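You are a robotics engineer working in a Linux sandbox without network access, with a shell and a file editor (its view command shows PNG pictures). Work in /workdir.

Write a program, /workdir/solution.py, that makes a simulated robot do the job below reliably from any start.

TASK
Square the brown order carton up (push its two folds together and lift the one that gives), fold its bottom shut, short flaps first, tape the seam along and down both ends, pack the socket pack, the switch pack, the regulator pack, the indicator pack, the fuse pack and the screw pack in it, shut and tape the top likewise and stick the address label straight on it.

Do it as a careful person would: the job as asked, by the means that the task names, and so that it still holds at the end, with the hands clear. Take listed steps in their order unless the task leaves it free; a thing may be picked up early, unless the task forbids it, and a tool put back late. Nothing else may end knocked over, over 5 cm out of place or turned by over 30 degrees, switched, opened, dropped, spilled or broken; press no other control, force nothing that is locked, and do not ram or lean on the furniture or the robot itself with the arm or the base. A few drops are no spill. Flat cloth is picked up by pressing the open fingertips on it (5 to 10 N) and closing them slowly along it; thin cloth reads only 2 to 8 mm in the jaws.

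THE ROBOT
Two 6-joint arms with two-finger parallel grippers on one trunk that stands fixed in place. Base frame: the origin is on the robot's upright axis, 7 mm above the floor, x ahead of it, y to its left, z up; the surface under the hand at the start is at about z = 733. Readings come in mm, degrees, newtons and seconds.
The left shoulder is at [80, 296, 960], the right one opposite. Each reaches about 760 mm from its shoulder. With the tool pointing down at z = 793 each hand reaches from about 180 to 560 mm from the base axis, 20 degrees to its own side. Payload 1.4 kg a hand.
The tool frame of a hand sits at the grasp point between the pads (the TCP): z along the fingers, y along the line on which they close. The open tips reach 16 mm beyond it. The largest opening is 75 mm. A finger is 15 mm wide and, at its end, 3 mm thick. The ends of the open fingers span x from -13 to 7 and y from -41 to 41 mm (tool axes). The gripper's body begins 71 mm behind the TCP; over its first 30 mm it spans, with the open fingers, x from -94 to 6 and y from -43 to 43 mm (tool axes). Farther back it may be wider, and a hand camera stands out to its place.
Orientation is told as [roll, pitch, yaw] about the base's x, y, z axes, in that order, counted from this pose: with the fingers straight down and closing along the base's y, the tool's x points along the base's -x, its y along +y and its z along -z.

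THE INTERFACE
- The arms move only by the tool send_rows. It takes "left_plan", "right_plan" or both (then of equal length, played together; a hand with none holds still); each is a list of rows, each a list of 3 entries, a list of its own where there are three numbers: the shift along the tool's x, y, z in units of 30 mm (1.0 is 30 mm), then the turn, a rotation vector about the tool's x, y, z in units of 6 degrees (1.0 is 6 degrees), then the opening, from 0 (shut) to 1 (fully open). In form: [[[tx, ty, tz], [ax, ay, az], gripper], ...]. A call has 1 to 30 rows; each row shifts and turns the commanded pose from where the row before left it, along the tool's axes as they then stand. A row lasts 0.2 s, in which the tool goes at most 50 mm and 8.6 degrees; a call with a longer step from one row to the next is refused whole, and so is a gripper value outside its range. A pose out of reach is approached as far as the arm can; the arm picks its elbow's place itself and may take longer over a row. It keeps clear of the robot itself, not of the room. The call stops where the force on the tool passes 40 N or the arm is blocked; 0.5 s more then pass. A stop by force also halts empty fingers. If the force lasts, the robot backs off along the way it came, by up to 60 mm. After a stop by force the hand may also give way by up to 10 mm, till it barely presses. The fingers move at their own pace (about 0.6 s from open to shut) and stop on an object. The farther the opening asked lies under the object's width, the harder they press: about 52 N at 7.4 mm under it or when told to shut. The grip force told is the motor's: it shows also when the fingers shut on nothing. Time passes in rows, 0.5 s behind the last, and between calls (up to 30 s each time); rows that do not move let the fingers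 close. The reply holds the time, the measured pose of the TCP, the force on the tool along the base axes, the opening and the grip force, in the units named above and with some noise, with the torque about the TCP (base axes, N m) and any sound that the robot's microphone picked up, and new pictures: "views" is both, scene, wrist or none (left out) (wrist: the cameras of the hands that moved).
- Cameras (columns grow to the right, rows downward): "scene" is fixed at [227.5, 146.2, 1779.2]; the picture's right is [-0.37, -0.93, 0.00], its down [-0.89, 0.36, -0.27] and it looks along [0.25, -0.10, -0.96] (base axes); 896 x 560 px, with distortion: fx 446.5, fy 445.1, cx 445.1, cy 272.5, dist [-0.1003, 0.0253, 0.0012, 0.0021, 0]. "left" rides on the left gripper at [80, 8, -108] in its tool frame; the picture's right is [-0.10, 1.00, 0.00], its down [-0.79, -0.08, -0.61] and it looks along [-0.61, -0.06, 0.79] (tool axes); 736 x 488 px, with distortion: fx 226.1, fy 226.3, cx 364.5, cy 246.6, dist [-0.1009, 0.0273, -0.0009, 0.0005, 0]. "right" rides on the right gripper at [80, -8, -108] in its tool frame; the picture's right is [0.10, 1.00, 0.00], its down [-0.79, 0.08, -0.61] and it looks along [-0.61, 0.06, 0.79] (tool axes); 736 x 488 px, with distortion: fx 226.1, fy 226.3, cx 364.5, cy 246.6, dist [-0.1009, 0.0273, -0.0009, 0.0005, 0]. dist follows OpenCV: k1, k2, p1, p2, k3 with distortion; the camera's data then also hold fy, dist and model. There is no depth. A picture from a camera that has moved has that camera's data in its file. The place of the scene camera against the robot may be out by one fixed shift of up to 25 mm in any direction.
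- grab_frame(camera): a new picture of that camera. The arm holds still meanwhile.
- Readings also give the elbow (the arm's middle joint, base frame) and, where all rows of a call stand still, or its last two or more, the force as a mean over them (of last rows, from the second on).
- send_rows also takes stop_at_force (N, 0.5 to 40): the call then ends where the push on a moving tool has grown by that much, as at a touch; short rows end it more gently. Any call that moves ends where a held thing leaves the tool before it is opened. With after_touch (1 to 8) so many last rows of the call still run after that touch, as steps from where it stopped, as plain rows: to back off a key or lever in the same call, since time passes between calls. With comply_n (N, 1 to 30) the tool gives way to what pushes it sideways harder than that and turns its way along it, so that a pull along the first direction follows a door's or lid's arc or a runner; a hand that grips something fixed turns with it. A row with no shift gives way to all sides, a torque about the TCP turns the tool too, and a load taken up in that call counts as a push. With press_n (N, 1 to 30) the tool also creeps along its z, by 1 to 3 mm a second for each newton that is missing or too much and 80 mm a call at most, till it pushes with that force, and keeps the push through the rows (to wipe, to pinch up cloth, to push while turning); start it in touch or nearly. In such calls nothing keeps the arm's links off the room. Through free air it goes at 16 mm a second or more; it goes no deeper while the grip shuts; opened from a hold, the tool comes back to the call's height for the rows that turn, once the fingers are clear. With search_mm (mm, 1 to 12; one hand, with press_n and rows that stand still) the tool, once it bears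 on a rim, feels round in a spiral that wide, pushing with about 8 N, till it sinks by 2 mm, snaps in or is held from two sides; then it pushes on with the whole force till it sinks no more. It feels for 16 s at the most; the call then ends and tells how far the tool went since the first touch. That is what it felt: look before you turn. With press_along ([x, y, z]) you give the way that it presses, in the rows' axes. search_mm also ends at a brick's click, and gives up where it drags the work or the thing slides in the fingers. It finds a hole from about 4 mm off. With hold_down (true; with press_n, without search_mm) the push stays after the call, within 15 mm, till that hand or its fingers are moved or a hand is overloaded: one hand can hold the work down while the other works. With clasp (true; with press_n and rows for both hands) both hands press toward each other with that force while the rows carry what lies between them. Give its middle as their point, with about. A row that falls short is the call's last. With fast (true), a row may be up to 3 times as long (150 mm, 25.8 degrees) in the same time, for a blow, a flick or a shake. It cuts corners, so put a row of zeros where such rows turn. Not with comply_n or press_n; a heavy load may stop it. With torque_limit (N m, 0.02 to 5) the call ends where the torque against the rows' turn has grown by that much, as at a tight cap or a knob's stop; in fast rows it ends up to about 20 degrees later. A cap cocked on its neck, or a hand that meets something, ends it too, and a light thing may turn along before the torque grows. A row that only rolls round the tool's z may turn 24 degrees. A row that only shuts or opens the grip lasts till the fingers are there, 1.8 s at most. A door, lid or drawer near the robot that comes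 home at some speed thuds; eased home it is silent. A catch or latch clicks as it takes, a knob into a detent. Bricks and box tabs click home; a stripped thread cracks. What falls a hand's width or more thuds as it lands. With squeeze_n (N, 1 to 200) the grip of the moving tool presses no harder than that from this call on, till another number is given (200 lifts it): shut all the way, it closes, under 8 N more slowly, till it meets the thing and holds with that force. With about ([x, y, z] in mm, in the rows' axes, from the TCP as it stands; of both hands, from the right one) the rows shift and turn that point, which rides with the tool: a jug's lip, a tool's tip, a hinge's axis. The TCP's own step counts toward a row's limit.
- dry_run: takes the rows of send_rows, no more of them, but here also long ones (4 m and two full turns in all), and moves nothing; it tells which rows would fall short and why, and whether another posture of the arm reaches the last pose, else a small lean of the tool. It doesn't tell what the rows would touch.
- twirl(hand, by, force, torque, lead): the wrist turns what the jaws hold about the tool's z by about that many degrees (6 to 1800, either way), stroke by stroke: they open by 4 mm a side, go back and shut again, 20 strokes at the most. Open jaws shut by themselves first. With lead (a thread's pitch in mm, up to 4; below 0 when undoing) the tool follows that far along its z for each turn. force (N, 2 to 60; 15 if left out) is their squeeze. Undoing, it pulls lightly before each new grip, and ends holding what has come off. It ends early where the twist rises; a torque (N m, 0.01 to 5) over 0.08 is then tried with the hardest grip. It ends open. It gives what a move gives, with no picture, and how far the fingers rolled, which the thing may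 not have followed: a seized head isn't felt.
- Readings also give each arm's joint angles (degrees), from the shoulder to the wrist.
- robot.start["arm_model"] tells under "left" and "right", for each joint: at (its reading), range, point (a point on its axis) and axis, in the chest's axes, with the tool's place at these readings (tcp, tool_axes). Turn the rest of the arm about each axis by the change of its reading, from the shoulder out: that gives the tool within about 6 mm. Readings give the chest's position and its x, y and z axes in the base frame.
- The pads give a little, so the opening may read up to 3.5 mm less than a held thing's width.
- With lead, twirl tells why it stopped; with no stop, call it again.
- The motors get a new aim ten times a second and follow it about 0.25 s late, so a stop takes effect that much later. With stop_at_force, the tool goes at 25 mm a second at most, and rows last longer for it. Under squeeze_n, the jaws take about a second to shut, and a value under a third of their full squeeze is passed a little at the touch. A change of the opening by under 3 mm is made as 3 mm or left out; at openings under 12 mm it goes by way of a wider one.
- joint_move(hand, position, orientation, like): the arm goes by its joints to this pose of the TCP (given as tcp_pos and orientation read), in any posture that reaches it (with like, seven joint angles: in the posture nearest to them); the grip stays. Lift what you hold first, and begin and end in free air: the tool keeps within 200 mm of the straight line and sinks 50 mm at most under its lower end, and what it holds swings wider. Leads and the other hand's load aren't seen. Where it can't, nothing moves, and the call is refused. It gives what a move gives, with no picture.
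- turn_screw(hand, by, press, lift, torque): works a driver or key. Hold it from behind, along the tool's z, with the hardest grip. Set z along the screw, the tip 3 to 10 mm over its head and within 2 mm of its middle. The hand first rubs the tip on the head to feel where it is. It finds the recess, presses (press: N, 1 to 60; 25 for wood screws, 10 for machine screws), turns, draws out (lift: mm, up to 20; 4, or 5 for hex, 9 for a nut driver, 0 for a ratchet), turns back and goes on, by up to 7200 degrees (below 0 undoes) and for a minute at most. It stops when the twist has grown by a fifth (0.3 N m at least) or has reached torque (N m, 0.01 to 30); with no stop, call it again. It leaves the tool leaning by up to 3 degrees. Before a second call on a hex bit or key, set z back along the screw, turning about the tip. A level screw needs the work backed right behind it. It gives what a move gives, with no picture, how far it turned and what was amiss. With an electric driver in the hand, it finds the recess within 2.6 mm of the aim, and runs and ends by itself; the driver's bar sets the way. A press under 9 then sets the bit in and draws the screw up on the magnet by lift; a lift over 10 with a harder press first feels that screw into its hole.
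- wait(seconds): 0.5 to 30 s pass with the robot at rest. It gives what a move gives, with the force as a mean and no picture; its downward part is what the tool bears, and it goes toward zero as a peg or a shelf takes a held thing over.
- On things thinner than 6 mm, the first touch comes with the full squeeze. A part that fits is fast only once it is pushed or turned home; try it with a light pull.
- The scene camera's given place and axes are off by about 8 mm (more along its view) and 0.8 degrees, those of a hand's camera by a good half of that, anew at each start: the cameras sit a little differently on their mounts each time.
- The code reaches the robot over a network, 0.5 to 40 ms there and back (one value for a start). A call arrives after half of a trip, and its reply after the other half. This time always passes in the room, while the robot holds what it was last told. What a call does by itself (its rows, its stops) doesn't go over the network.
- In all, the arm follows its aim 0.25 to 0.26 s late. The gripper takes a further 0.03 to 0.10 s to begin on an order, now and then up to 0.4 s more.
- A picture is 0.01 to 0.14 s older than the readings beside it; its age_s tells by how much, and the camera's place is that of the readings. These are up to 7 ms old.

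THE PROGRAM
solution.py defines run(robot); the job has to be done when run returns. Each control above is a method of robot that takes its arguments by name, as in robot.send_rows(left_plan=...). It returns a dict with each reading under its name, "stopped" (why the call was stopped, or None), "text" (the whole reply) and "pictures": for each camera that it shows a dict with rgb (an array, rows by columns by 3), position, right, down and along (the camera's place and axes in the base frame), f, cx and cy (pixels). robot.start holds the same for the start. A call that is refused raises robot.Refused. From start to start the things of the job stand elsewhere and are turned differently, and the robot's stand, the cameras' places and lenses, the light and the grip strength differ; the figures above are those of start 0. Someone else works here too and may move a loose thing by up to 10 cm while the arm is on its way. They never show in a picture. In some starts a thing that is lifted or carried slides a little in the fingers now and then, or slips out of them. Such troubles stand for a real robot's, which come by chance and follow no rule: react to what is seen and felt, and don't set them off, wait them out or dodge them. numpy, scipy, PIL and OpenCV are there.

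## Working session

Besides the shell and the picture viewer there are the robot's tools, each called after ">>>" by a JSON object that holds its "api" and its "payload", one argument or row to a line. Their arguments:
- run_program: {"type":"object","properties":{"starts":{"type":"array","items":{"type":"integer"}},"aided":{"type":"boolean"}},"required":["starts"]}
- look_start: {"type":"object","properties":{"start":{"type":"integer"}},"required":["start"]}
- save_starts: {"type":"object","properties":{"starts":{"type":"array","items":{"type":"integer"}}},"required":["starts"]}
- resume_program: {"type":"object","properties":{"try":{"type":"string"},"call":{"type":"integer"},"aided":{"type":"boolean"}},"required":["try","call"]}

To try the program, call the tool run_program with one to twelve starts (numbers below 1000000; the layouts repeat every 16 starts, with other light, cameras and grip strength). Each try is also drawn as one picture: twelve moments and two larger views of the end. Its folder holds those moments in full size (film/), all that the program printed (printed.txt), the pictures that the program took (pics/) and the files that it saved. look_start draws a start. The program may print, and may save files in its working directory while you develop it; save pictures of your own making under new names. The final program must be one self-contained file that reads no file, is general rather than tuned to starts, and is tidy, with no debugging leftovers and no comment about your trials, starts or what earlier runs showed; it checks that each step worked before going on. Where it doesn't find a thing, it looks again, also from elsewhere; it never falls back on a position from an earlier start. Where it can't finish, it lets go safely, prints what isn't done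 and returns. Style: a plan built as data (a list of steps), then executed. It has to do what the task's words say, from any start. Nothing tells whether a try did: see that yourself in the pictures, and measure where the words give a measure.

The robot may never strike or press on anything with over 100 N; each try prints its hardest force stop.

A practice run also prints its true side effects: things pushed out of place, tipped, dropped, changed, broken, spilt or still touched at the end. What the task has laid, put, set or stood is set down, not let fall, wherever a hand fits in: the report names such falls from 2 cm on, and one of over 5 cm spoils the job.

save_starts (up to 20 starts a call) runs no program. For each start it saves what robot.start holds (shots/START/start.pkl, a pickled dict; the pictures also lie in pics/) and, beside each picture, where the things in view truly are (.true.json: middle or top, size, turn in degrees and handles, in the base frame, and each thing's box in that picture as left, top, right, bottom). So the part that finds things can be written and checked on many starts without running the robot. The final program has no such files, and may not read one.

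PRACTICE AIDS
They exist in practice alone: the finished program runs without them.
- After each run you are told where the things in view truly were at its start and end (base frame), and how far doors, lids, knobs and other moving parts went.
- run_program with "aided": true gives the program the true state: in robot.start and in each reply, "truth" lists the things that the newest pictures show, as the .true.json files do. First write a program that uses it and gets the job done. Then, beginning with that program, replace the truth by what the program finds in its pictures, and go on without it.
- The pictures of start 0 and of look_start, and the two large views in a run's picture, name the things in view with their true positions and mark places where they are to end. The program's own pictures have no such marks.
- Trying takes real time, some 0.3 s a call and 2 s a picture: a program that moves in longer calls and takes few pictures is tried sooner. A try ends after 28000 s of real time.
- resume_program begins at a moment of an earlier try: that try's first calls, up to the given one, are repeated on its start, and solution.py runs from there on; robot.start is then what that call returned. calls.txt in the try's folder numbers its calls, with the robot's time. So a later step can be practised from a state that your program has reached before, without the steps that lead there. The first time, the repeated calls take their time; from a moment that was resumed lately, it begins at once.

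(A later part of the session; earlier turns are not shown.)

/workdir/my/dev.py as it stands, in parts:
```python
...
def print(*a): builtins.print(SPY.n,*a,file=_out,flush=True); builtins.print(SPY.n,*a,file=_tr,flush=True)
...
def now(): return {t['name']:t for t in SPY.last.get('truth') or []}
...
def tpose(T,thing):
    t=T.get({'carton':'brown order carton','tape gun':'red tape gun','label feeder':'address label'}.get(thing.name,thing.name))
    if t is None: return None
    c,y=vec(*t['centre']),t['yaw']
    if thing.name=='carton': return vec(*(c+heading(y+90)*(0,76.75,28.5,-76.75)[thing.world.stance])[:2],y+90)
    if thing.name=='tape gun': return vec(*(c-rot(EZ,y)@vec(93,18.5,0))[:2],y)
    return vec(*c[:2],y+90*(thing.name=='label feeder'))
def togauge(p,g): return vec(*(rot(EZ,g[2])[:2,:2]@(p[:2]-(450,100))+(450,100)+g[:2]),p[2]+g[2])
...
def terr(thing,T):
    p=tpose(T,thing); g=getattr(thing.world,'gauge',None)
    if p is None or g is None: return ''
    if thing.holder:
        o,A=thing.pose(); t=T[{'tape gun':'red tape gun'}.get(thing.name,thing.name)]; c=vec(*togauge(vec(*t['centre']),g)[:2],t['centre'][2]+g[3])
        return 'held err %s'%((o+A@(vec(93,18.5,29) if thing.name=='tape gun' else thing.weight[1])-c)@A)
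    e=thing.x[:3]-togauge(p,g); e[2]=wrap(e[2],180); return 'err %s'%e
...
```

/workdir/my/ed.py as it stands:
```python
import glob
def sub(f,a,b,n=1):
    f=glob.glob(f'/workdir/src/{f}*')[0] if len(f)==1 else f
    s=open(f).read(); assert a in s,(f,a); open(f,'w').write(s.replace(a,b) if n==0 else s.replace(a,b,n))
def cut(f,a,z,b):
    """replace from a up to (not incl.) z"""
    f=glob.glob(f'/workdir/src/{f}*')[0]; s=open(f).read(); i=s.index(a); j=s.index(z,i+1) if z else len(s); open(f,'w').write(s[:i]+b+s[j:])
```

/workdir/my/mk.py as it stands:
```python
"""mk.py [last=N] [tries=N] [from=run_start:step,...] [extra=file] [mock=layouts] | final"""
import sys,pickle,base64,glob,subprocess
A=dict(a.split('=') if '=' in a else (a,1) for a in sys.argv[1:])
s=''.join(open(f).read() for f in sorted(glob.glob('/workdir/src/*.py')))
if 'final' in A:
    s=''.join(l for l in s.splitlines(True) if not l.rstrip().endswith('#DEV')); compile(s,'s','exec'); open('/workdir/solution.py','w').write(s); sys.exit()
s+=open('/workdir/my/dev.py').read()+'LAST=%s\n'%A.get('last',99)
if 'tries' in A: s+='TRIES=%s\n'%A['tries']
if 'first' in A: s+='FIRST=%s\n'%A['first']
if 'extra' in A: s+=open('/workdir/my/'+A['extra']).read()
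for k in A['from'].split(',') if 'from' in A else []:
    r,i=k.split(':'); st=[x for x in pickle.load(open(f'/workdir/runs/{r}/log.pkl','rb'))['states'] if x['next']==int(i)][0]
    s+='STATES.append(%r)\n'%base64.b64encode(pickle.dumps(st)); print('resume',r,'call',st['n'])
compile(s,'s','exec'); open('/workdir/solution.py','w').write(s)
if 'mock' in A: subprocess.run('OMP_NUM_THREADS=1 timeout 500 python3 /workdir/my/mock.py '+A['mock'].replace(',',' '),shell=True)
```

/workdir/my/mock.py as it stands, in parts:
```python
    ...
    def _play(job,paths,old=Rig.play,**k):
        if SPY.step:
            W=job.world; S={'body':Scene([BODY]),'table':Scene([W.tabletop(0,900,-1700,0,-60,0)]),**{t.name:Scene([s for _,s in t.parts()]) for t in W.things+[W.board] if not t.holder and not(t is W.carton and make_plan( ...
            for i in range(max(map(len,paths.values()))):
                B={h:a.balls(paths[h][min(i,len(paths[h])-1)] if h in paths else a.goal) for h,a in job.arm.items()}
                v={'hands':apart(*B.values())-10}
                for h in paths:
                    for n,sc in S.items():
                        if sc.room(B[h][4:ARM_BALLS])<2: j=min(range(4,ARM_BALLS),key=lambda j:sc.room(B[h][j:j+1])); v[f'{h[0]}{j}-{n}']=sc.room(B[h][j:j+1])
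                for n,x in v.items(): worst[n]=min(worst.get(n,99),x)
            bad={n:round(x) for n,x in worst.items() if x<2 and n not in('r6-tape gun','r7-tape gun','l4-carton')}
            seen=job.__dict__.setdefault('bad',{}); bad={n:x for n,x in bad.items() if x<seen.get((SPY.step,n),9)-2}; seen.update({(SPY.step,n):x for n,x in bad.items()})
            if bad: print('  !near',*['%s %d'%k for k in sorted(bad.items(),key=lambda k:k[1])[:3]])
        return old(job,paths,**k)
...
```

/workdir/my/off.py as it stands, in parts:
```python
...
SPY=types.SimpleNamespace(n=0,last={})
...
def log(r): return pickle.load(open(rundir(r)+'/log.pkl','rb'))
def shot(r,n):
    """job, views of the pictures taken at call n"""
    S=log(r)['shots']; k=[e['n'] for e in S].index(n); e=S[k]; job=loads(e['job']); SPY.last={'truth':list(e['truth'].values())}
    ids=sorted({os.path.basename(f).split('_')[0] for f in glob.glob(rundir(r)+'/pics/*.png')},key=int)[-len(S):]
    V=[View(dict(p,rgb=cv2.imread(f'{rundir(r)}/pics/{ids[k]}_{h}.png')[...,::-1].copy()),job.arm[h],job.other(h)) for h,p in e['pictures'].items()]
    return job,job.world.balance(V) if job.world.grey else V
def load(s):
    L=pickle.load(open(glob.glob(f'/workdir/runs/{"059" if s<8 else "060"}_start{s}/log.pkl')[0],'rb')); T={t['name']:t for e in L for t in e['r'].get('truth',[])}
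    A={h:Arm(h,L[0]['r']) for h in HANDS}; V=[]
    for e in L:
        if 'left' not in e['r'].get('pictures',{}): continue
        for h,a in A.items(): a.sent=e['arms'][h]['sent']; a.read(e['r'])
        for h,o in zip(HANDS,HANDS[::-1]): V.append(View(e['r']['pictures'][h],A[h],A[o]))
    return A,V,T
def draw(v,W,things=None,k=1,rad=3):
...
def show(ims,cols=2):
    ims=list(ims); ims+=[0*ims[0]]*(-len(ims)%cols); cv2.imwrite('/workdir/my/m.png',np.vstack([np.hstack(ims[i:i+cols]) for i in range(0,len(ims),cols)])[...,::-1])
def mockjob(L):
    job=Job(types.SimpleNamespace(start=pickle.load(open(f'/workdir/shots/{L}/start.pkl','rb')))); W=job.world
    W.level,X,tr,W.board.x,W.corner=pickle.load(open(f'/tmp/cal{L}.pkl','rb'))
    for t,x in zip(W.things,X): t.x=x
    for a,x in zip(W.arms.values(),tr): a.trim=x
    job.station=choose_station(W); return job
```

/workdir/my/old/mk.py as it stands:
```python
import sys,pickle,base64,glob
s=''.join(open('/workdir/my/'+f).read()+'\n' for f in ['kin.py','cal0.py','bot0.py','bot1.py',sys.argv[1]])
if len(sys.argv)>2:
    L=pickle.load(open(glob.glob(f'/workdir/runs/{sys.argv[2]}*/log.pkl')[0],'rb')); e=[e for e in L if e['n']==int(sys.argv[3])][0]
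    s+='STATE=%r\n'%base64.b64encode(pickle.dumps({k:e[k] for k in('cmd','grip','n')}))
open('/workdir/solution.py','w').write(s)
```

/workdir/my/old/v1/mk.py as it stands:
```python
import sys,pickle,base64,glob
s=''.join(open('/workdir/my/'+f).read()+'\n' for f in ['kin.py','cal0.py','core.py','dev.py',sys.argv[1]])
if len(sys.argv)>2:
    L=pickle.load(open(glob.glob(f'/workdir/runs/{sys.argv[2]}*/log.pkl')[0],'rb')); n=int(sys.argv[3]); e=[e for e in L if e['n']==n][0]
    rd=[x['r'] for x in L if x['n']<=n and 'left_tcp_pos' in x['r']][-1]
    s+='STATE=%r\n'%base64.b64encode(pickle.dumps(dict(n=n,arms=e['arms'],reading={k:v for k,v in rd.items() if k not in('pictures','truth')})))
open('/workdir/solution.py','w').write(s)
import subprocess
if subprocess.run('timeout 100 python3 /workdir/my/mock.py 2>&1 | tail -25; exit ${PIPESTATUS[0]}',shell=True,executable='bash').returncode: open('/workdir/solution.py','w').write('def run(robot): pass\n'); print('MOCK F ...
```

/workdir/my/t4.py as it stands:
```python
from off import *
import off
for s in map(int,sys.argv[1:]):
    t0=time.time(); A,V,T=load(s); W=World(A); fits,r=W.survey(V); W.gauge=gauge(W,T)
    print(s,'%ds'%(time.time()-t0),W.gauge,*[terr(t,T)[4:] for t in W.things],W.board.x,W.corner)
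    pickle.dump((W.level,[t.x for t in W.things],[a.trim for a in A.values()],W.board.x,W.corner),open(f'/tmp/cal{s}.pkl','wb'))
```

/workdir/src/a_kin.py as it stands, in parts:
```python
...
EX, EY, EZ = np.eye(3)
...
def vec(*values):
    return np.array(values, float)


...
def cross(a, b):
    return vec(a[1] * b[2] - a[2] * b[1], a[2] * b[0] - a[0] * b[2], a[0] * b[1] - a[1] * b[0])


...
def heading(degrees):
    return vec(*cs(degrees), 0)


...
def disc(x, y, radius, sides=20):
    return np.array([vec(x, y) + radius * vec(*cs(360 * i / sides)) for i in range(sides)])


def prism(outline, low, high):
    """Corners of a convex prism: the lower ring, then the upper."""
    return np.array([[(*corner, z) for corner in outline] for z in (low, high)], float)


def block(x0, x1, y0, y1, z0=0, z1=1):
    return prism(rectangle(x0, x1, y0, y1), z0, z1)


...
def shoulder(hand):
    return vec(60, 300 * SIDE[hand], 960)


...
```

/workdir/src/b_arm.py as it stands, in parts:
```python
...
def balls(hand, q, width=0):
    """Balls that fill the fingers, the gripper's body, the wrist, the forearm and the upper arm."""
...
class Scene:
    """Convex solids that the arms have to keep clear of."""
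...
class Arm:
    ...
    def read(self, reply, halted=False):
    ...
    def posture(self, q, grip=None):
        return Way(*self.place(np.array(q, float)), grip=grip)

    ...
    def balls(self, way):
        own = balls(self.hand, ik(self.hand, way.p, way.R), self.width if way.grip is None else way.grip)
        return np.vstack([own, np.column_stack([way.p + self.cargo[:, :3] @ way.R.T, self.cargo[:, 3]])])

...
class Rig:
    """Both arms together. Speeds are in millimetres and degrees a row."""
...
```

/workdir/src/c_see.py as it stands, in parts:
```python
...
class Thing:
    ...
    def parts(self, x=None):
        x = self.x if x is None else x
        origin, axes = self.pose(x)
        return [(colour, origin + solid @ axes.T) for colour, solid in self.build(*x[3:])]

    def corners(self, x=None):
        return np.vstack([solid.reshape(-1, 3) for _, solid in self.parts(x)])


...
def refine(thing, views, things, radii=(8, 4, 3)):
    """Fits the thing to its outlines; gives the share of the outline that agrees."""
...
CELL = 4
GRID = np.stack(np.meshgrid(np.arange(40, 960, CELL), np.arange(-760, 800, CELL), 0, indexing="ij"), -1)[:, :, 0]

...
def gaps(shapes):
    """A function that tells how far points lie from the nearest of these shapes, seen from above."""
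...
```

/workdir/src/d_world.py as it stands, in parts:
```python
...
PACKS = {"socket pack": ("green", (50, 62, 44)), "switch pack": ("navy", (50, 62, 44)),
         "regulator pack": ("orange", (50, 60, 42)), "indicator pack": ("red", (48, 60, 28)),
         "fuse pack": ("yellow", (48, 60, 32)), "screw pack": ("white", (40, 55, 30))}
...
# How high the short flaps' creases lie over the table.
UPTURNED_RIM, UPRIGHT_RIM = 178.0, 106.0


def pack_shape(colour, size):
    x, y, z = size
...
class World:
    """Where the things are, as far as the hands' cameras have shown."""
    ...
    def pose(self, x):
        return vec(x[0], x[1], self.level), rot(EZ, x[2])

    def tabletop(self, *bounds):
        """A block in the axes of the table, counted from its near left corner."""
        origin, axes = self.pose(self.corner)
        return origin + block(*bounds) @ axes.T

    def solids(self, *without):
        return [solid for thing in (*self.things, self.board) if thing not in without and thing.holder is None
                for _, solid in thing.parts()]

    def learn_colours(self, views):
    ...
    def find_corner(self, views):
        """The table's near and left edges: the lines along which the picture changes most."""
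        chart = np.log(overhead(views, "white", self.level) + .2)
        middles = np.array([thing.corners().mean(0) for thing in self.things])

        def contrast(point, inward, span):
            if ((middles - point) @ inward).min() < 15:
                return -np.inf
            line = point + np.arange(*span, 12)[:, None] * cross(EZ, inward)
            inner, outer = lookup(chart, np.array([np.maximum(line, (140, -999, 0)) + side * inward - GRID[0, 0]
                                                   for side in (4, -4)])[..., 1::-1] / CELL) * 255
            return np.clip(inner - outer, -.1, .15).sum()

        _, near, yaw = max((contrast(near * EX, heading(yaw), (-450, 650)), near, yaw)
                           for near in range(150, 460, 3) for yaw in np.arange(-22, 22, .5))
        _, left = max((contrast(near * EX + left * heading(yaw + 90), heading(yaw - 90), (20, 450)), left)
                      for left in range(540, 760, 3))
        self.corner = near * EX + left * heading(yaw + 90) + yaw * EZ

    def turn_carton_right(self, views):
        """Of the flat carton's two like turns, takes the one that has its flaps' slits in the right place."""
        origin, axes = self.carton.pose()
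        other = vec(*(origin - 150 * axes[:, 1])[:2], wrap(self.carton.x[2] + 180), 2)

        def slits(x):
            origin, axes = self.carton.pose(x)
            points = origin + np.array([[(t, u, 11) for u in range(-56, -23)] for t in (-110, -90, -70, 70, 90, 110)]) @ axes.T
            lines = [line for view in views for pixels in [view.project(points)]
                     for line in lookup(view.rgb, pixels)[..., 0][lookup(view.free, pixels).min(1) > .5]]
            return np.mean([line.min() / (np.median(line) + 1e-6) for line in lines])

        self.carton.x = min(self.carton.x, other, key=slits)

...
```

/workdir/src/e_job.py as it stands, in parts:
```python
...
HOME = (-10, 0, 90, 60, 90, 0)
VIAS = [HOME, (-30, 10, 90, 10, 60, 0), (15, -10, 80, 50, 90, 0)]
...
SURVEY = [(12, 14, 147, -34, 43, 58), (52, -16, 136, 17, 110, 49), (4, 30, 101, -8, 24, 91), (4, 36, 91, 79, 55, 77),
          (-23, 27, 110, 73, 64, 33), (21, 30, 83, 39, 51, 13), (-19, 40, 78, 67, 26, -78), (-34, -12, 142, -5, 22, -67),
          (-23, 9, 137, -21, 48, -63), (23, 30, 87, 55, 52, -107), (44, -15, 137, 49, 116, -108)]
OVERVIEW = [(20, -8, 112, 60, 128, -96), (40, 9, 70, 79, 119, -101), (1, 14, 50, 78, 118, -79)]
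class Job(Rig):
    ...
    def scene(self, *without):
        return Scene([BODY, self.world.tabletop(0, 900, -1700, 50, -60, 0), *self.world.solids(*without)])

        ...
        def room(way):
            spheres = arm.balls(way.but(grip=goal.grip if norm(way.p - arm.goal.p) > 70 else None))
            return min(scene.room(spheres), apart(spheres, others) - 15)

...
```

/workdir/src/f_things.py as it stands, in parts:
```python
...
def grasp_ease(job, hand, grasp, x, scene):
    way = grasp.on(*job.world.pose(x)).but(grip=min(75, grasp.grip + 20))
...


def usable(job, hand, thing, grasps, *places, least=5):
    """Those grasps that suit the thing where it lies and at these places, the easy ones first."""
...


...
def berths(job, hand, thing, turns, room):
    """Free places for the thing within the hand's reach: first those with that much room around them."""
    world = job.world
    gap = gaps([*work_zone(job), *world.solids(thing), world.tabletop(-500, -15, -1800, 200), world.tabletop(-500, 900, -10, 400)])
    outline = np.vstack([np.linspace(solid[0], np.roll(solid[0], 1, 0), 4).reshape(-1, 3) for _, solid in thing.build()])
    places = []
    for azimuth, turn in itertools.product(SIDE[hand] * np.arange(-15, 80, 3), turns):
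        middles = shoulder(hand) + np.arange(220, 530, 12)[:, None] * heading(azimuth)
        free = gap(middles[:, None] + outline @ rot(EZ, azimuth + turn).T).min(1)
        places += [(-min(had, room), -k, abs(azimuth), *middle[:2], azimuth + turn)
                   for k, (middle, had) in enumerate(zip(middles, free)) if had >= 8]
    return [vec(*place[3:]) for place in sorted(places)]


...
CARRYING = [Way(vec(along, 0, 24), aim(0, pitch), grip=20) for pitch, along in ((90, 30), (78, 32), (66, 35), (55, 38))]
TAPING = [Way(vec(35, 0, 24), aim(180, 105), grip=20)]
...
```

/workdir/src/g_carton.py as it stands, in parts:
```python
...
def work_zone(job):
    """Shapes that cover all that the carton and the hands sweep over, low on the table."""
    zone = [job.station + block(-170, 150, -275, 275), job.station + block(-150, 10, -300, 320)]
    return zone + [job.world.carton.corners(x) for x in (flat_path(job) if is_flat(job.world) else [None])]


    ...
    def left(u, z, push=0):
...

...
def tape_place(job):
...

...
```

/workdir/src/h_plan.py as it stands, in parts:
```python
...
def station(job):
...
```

View /workdir/my/m.png

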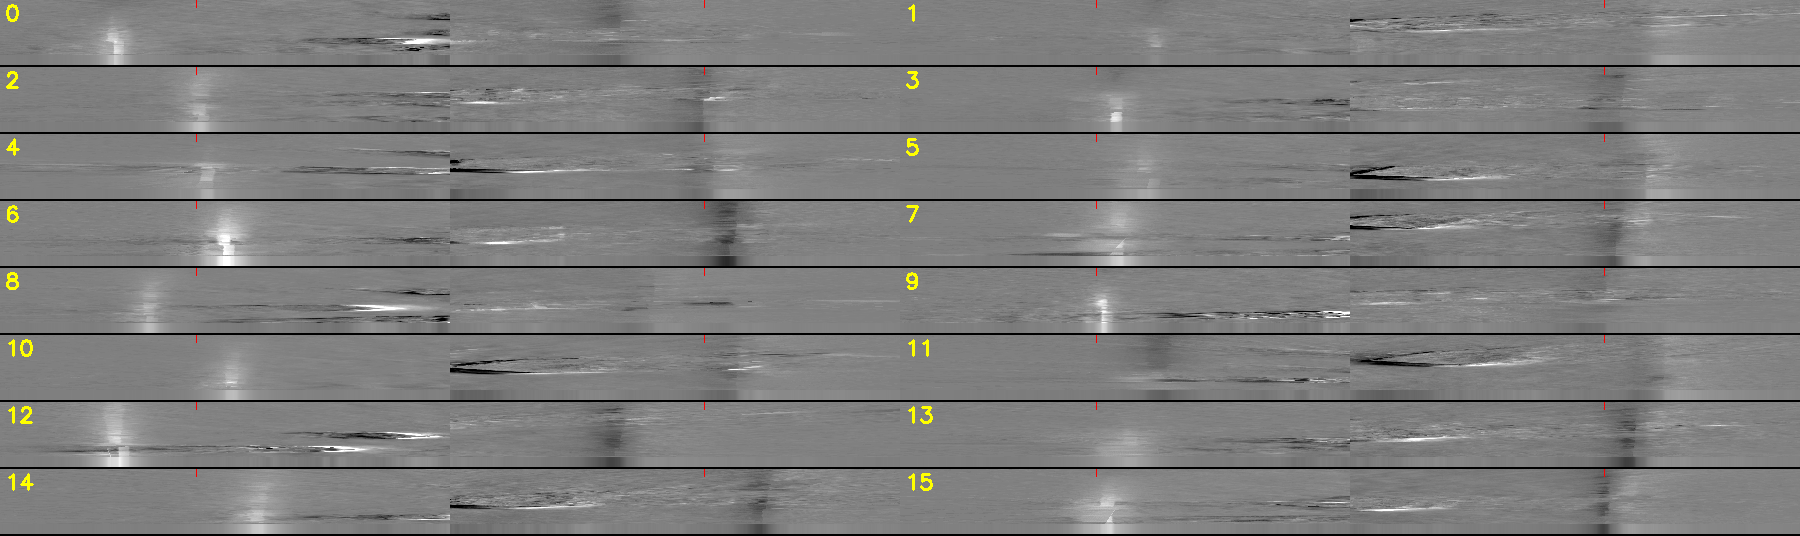

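```bash
cd /workdir/my && python3 - <<'E'
from ed import *
cut('d','        _, left = max(','    def turn_carton_right','''        along = heading(yaw + 90)
        ends = [near * EX + ((middles - near * EX) @ along).min() * along - spare * along for spare in range(190, 320, 3)]
        right = max(ends, key=lambda end: contrast(end, along, (20, 650)) + contrast(end + TABLE * along, -along, (20, 450)))
        self.corner = right + TABLE * along + yaw * EZ

''')
sub('d','"""The table\'s near and left edges:','"""The table\'s near edge and its ends:')
sub('d','UPTURNED_RIM, UPRIGHT_RIM = 178.0, 106.0\n','UPTURNED_RIM, UPRIGHT_RIM = 178.0, 106.0\n# The length of the table; a wall stands at its right end.\nTABLE = 1400\n')
sub('d','''        return [solid for thing in (*self.things, self.board) if thing not in without and thing.holder is None
                for _, solid in thing.parts()]
''','''        standing = [thing for thing in (*self.things, self.board) if thing not in without and thing.holder is None]
        return [self.tabletop(-600, 900, -TABLE - 300, -TABLE - 10, 0, 900),
                *(solid for thing in standing for _, solid in thing.parts())]
''')
sub('/workdir/my/mock.py',"'table':Scene","'wall':Scene(W.solids()[:1]),'table':Scene")
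E
(OMP_NUM_THREADS=1 python3 t4.py 0 1 2 3 4 5 6 7 > /tmp/a.txt & OMP_NUM_THREADS=1 python3 t4.py 8 9 10 11 12 13 14 15 >/tmp/b.txt; wait)
cat > t1.py <<'E'
exec(open('/workdir/my/off.py').read())
exp=[-781,-640,-696,-680,-688,-645,-670,-678,-746,-692,-663,-640,-780,-668,-636,-686]
for s in range(16):
    job=mockjob(s); W=job.world; o,ax=W.pose(W.corner); b=(W.board.pose()[0]-o)@ax; wall=Scene(W.solids()[:1]); a=job.right
    Q=[HOME]+SURVEY+OVERVIEW
    r=[round(min(wall.room(a.balls(a.posture(q,75))) for q in np.linspace(p,n,8))) for p,n in zip(Q,Q[1:])]
    print(s,round(b[1]-exp[s]),'wall y at x=300',round(-wall.room(np.array([[300,0,900,0.]]))),'feeder',W.feeder.x,'st',job.station[:2],'survey',min(r),np.argmin(r),round(wall.room(a.balls(a.posture(VIAS[1],75)))))
E
python3 t1.py
```

```text
0 -2 wall y at x=300 -741 feeder [400 -496 -4] st [425 0] survey 226 7 187
1 -4 wall y at x=300 -798 feeder [593 -520 -9] st [425 0] survey 281 7 237
2 -1 wall y at x=300 -648 feeder [440 -384 -7] st [425 20] survey 149 7 116
3 -3 wall y at x=300 -750 feeder [380 -476 -5] st [425 0] survey 235 7 193
4 54 wall y at x=300 -661 feeder [527 -351 -10] st [425 44] survey 138 7 82
5 -55 wall y at x=300 -559 feeder [530 -324 -14] st [425 67] survey 34 7 -16
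6 -1 wall y at x=300 -736 feeder [443 -443 2] st [425 0] survey 213 7 165
7 65 wall y at x=300 -672 feeder [581 -309 -22] st [425 40] survey 144 7 92
8 -1 wall y at x=300 -706 feeder [364 -439 -2] st [425 0] survey 203 7 166
9 -3 wall y at x=300 -779 feeder [449 -502 -3] st [425 0] survey 276 8 235
10 -4 wall y at x=300 -694 feeder [533 -460 -34] st [425 0] survey 187 7 146
11 86 wall y at x=300 -685 feeder [719 -301 -20] st [455 0] survey 153 7 103
12 1 wall y at x=300 -734 feeder [627 -442 3] st [425 0] survey 217 7 165
13 2 wall y at x=300 -639 feeder [541 -342 9] st [425 49] survey 115 7 70
14 -2 wall y at x=300 -650 feeder [511 -384 -16] st [425 21] survey 151 7 113
15 -79 wall y at x=300 -535 feeder [461 -320 -5] st [425 83] survey 11 7 -39
```

```bash
cd /workdir/my && python3 - <<'E'
from ed import *
sub('c','np.arange(-760, 800, CELL)','np.arange(-840, 960, CELL)')
E
cat > t2.py <<'E'
exec(open('/workdir/my/off.py').read())
exp=[-781,-640,-696,-680,-688,-645,-670,-678,-746,-692,-663,-640,-780,-668,-636,-686]
for s in range(16):
    A,V,T=load(s); job=mockjob(s); W=job.world
    for h in A: A[h].trim=job.arm[h].trim
    W.arms=A; W.learn_colours(V); W.find_corner(V)
    o,ax=W.pose(W.corner); b=(W.board.pose()[0]-o)@ax; print(s,round(b[1]-exp[s]),W.corner,end=' | ')
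E
python3 t2.py
```

```text
0 -2 [254 671 -2] | 1 -1 [290 609 -1] | 2 -1 [291 767 -6] | 3 -3 [215 663 -2] | 4 0 [167 793 6] | 5 -1 [197 790 8] | 6 2 [196 667 2] | 7 -1 [65 780 8] | 8 -1 [287 708 -5] | 9 -3 [226 635 -2] | 10 -4 [359 714 -4] | 11 44 [251 767 7] | 12 1 [258 676 1] | 13 2 [245 769 3] | 14 -2 [366 757 -4] | 15 -1 [153 787 5] | 
```

```bash
cd /workdir/my && python3 - <<'E'
from ed import *
sub('d','''contrast(end, along, (20, 650)) + contrast(end + TABLE * along, -along, (20, 450)))''','''contrast(end, along, (20, 650))
                    + sum(abs(contrast(end + TABLE * along, -along, (x, x + 200))) for x in (20, 220, 420)))''')
sub('d','line = point + np.arange(*span, 12)[:, None] * cross(EZ, inward)','line = point + np.arange(*span, 12)[:, None] * cross(EZ, inward)')
sub('d','contrast(end, along, (20, 650))','contrast(end, along, (-650, -20))')
E
python3 t2.py
```

```text
0 -8 [255 677 -2] | 1 -25 [290 633 -1] | 2 -7 [291 773 -6] | 3 -6 [215 666 -2] | 4 -6 [166 799 6] | 5 -22 [194 811 8] | 6 -7 [195 676 2] | 7 -13 [64 792 8] | 8 -25 [289 732 -5] | 9 -3 [226 635 -2] | 10 -7 [359 717 -4] | 11 -4 [245 815 7] | 12 -8 [258 685 1] | 13 -7 [244 778 3] | 14 -8 [366 763 -4] | 15 -16 [152 802 5] | 
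```

```bash
cd /workdir/my && cat > mockx.py <<'E'
import sys as _s
_sol=World.solids; World.solids=lambda s,*w:[_sol(s,*w)[0]-(0,900,0)]+_sol(s,*w)[1:]
LOW=[]
def _p2(job,paths,old=Rig.play,**k):
    f=_s._getframe(); names=[]
    while f: names.append(f.f_code.co_name); f=f.f_back
    if SPY.step>=5 and not {'take','put','travel','stick_label'}&set(names):
        for h,p in paths.items():
            for w in p: LOW.extend((SPY.step,*(b-(*job.station[:2],job.world.level,0))) for b in job.arm[h].balls(w))
        pickle.dump(np.array(LOW),open(f'/tmp/low{L}.pkl','wb')) if SPY.step>=26 else 0
    return old(job,paths,**k)
Rig.play=_p2
E
python3 mk.py; N=0 python3 mock.py 10 15; rm mockx.py; cat > t1.py <<'E'
exec(open('/workdir/my/off.py').read())
ims=[]
for L in (10,15):
    B=pickle.load(open(f'/tmp/low{L}.pkl','rb'))
    for steps in ((5,),(6,13,14),(15,21,23,26),(25,)):
        X,Y=np.meshgrid(np.arange(260,-260,-2.),np.arange(450,-450,-2.),indexing='ij'); Z=np.full(X.shape,200.)
        for s,x,y,z,r in B:
            if s in steps and z-r<90:
                d=r*r-(X-x)**2-(Y-y)**2; Z=np.minimum(Z,np.where(d>0,z-np.sqrt(np.abs(d)),200))
        im=np.full((*X.shape,3),255,np.uint8)
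        for h,c in ((83,(200,200,255)),(66,(80,200,80)),(52,(255,160,0)),(35,(255,0,0))): im[Z<h]=c
        im[(X%100==0)|(Y%100==0)]=128; im[(X==0)|(Y==0)]=0; im[:,:2]=0; cv2.putText(im,f'{L} {steps}',(5,20),0,.6,(0,0,0),2); ims.append(im)
show(ims,4)
E
python3 t1.py
```

```text
--- layout 10
--- layout 15
```

View /workdir/my/m.png

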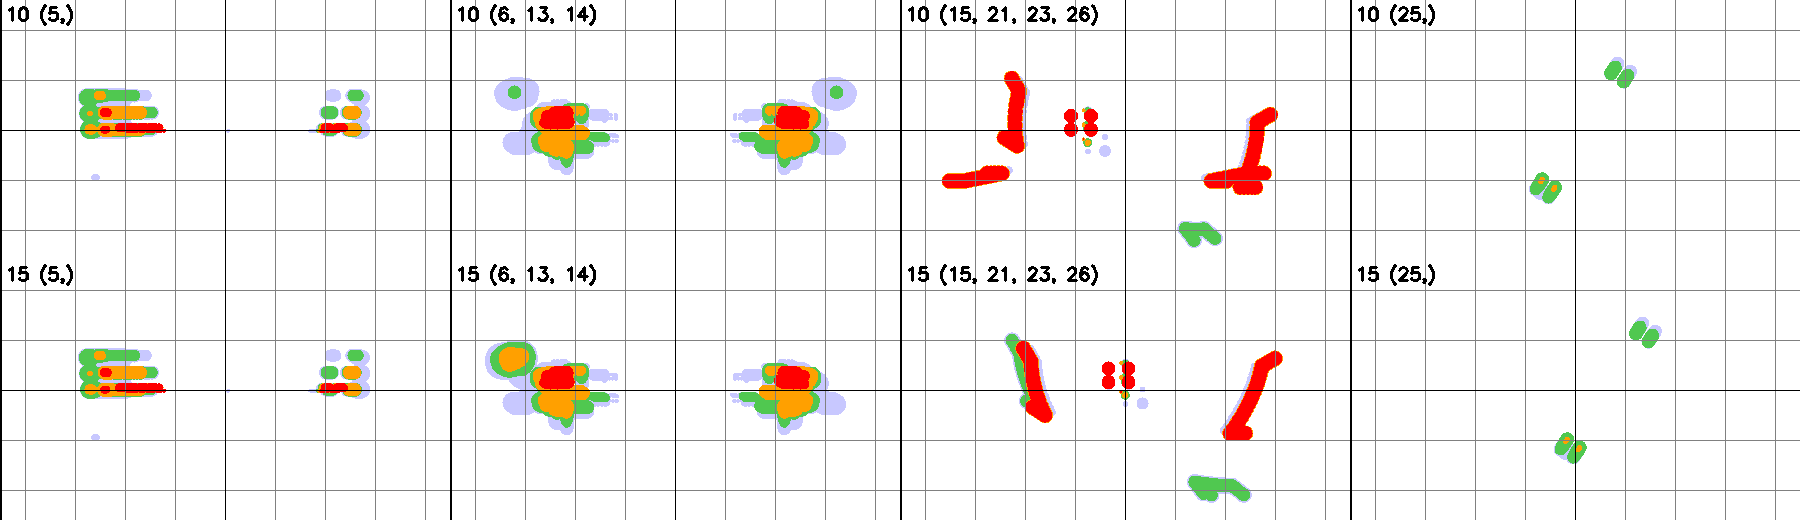

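```bash
cd /workdir/my && python3 - <<'E'
from ed import *
sub('d','-TABLE - 10, 0, 900','-TABLE - 20, 0, 900')
sub('f','world.tabletop(-500, 900, -10, 400)','world.tabletop(-500, 900, -30, 400)',0)
cut('g','    zone = [job.station + block','    return zone +','''    zone = [job.station + block(-140, 140, -205, 200), job.station + block(-85, 90, -295, 300),
            *(job.station + prism(disc(70, y, 40), 0, 1) for y in (-320, 325)), tape_place(job) + prism(disc(0, 0, 150), 0, 1)]
''')
E
cat > t1.py <<'E'
exec(open('/workdir/my/off.py').read())
ims=[]
for L in range(16):
    job=mockjob(L); W=job.world; gun=W.gun; scene=job.scene(gun)
    im=np.full((300,440,3),255,np.uint8); px=lambda P:cv2.convexHull(np.column_stack([(250-P.reshape(-1,3)[:,1])/2.5,(880-P.reshape(-1,3)[:,0])/2.5]).astype(np.int32))
    cv2.fillConvexPoly(im,px(W.tabletop(0,700,-1400,0)),(225,225,235))
    for z in work_zone(job): cv2.fillConvexPoly(im,px(z),(255,210,170))
    for z in W.solids(): cv2.fillConvexPoly(im,px(z),(130,130,130))
    gap=gaps([*work_zone(job),*W.solids(gun)]); G=usable(job,'right',gun,CARRYING,least=2); one=two=None
    for x in berths(job,'right',gun,range(72,289,12),30):
        if grasp_ease(job,'right',TAPING[0],x,scene)>=9:
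            if two is None: two=x
            if any(grasp_ease(job,'right',g,x,scene)>=9 for g in G): one=x; break
    for x,c in ((two,(0,0,255)),(one,(0,160,0))):
        if x is not None:
            for _,s in gun.parts(x): cv2.polylines(im,[px(s)],True,c,1)
    print(L,len(G),[(x,int(gap(gun.corners(x)).min())) if x is not None else None for x in (one,two)])
    cv2.circle(im,tuple(px(shoulder('right'))[0,0].tolist()),int(530/2.5),(200,200,0),1); cv2.putText(im,str(L),(5,20),0,.6,(0,0,0),2); ims.append(im)
show(ims,4)
E
python3 t1.py | sed 's/array//g'
```

```text
0 4 [(([580, -300, 288]), 36), (([580, -300, 288]), 36)]
1 4 [(([344, -692, 18]), 51), (([344, -692, 18]), 51)]
2 4 [(([319, -369, 261]), 36), (([427, -512, 186]), 44)]
3 4 [(([580, -300, 288]), 36), (([580, -300, 288]), 36)]
4 4 [(([408, -355, 267]), 37), (([408, -355, 267]), 37)]
5 3 [None, (([412, -300, 276]), 8)]
6 4 [(([580, -300, 288]), 36), (([580, -300, 288]), 36)]
7 4 [(([520, -450, 234]), 31), (([520, -450, 234]), 31)]
8 4 [(([562, -435, 273]), 36), (([580, -300, 288]), 36)]
9 4 [(([282, -574, 69]), 39), (([336, -606, 96]), 35)]
10 3 [(([406, -412, 258]), 31), (([406, -412, 258]), 31)]
11 3 [(([500, -554, 42]), 43), (([500, -554, 42]), 43)]
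12 4 [(([481, -514, 237]), 32), (([481, -514, 237]), 32)]
13 4 [(([420, -357, 279]), 36), (([420, -357, 279]), 36)]
14 4 [(([393, -371, 264]), 36), (([393, -371, 264]), 36)]
15 4 [(([284, -240, 279]), 20), (([284, -240, 279]), 20)]
```

View /workdir/my/m.png

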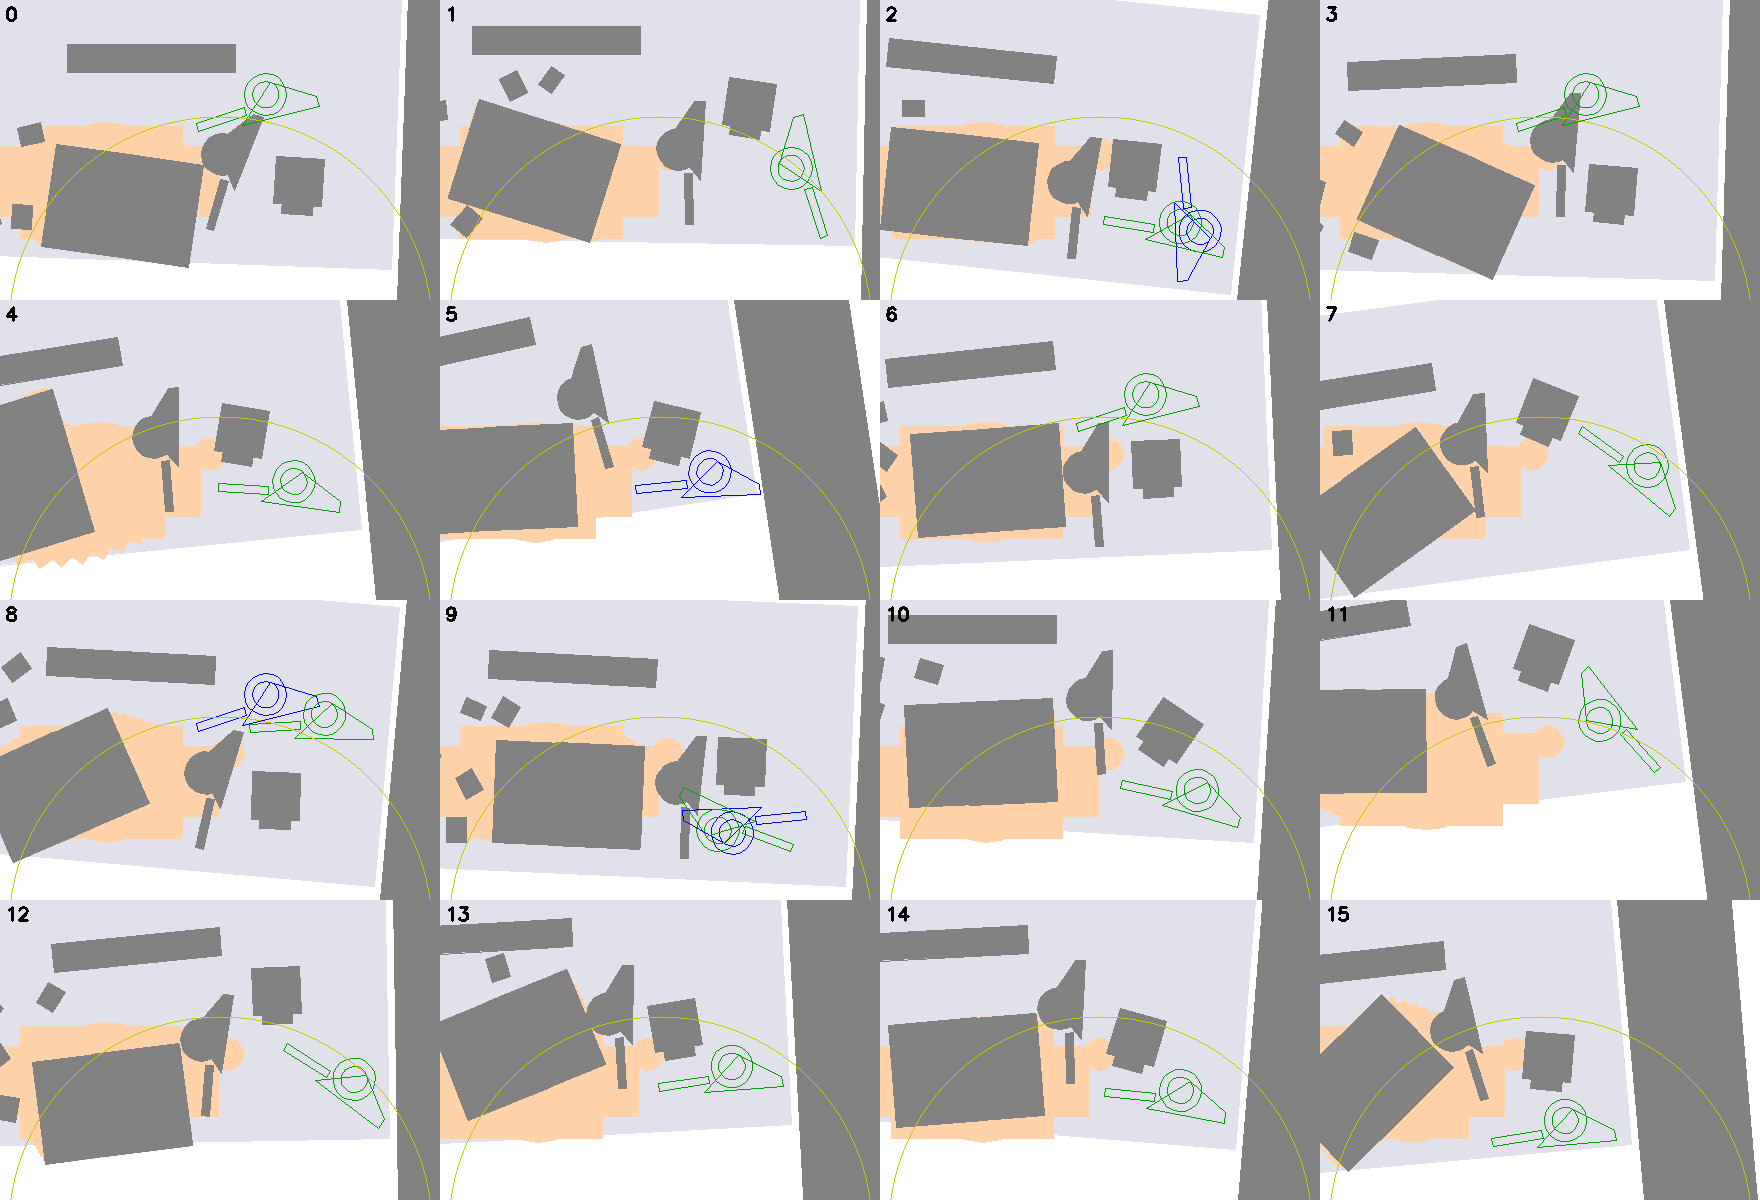

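```bash
cd /workdir/my && (OMP_NUM_THREADS=1 python3 t4.py 0 1 2 3 4 5 6 7 > /tmp/a.txt & OMP_NUM_THREADS=1 python3 t4.py 8 9 10 11 12 13 14 15 >/tmp/b.txt; wait); ls ../runs/061_start0/film | tr '\n' ' '; sed -n 149,156p ../runs/061_start0/calls.txt | tr '\n' ' '; cat > t1.py <<'E'
exec(open('/workdir/my/off.py').read())
ims=[]; r='061_start0'; print([e['n'] for e in log(r)['shots']])
for n in (68,73,97,117,149,156):
    job,V=shot(r,n); ims.append(draw(V[0],job.world)); print(n,job.left.width)
    if n==68: print(job.world.limits['orange'],job.world.limits['red'])
show([cv2.resize(i,None,fx=.85,fy=.85) for i in ims],3)
E
python3 t1.py
```

```text
00_0s.png 01_20s.png 02_40s.png 03_81s.png 04_103s.png 05_126s.png 06_147s.png 07_177s.png 08_211s.png 09_250s.png 10_292s.png 11_345s.png 149 293.0 s send_rows 150 299.6 s send_rows 151 301.6 s send_rows 152 306.5 s send_rows 153 310.8 s send_rows 154 312.3 s send_rows 155 318.4 s send_rows 156 319.1 s send_rows [3, 5, 7, 9, 11, 13, 15, 17, 19, 21, 23, 25, 27, 29, 31, 36, 41, 43, 45, 50, 56, 60, 62, 64, 66, 68, 73, 79, 84, 90, 95, 97, 104, 106, 108, 110, 112, 117, 123, 149, 156, 158, 160, 162, 166, 168, 170, 172]
68 75.0
((8.715866088867188, 0.5145085781812667, 0.3), (29.715866088867188, 1, 9)) ((-24, 0.38, 0.2), (8.715866088867188, 1, 9))
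73 49.4
97 74.8
117 60.8
149 75.0
156 75.0
```

View /workdir/my/m.png

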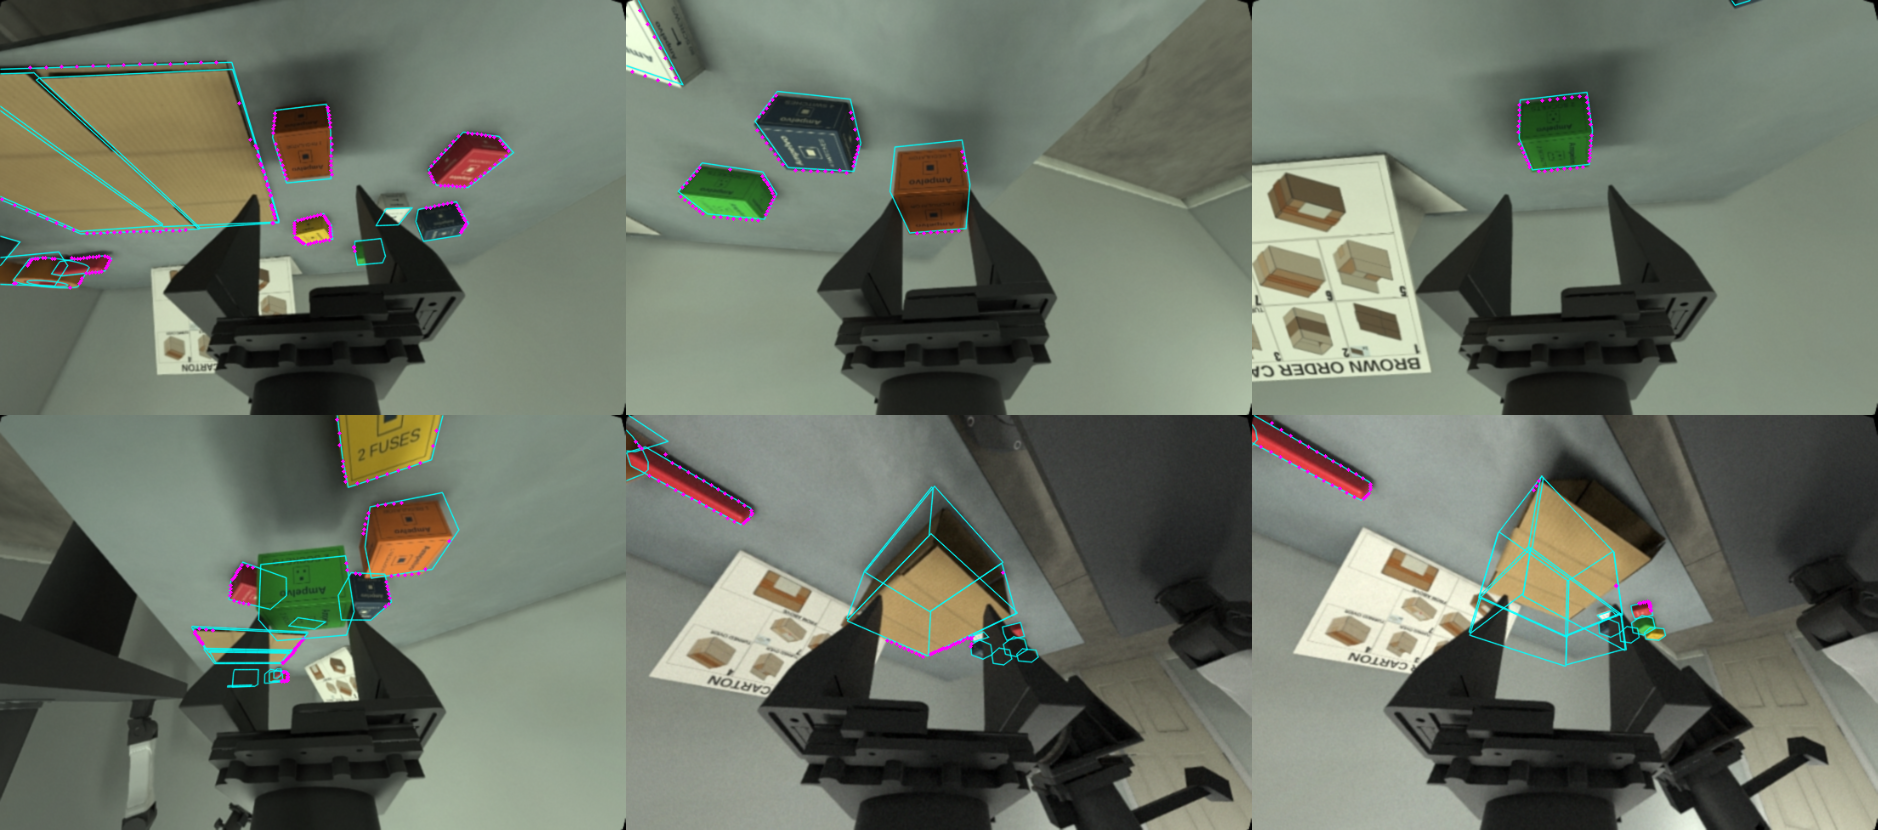

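```bash
cd /workdir/my && cat > t1.py <<'E'
exec(open('/workdir/my/off.py').read())
import json
for s in range(16):
    T={t['name']:t for f in glob.glob(f'/workdir/shots/{s}/pics/*.true.json') for t in json.load(open(f))['things']}
    print(s,*[vec(*T[n]['size']) if n in T else '-' for n in PACKS]) if s<4 else 0
r='061_start0'
for n in (45,56,62,68,73,79,97,112,117):
    job,V=shot(r,n); W=job.world
    for t in W.packs[:3:2]:
        if t.name in now(): print(n,t.name,now()[t.name]['centre'],now()[t.name]['yaw'],now()[t.name]['tilt'],terr(t,now()),end=' | ')
    print()
job,V=shot(r,68); v=V[0]; W=job.world; p=W.packs[2]
ims=[]
for x in (p.x.copy(),togauge(tpose(now(),p),W.gauge)):
    p.x=x; ims.append(draw(v,W,[p],4,8)[400:950,1200:1650])
print(refine(p,V,W.things,(12,6,3)),p.x,x); ims.append(draw(v,W,[p],4)[400:950,1200:1650]); ims.append(cv2.resize(np.dstack([v.mask['orange'],v.mask['red'],v.mask['brown']]),None,fx=4,fy=4)[400:950,1200:1650])
show(ims,4)
E
python3 t1.py
```

```text
0 [50 62 44] [50 62 44] [50 60 42] [48 60 28] [48 60 32] [40 55 30]
1 [50 62 44] [50 62 44] [50 60 42] [48 60 28] [48 60 32] [40 55 30]
2 [50 62 44] [50 62 44] [50 60 42] [48 60 28] [48 60 32] [40 55 30]
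3 [50 62 44] [50 62 44] [50 60 42] [48 60 28] [48 60 32] [40 55 30]
45 socket pack [683.0, 281.0, 755.0] 1.0 0 err [0 1 -0] | 45 regulator pack [335.0, 189.0, 754.0] -93.0 0 err [1 6 88] | 
56 socket pack [683.0, 281.0, 755.0] 1.0 0 err [0 1 -0] | 56 regulator pack [335.0, 189.0, 754.0] -93.0 0 err [1 6 88] | 
62 socket pack [683.0, 281.0, 755.0] 1.0 0 err [0 1 -0] | 62 regulator pack [335.0, 189.0, 754.0] -93.0 0 err [-1 -2 -0] | 
68 socket pack [683.0, 281.0, 755.0] 1.0 0 err [1 0 -0] | 68 regulator pack [335.0, 189.0, 754.0] -93.0 0 err [3 -2 -1] | 
73 socket pack [683.0, 281.0, 755.0] 1.0 0 err [1 0 -0] | 73 regulator pack [531.0, 506.0, 822.0] -69.0 1 held err [1 -5 2] | 
79 socket pack [683.0, 281.0, 755.0] 1.0 0 err [1 0 -0] | 79 regulator pack [528.0, 504.0, 754.0] -69.0 0 err [7 3 2] | 
97 socket pack [683.0, 281.0, 755.0] 1.0 0 err [1 0 -0] | 97 regulator pack [528.0, 504.0, 754.0] -69.0 0 err [7 3 2] | 
112 socket pack [649.0, 281.0, 755.0] -17.0 0 err [2 0 -1] | 112 regulator pack [528.0, 504.0, 754.0] -69.0 0 err [2 3 8] | 
117 socket pack [437.0, 486.0, 812.0] -67.0 1 held err [6 -0 6] | 117 regulator pack [528.0, 504.0, 754.0] -69.0 0 err [2 3 8] | 
0.3585647126618856 [342 193 -90] [339 194 -92]
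```

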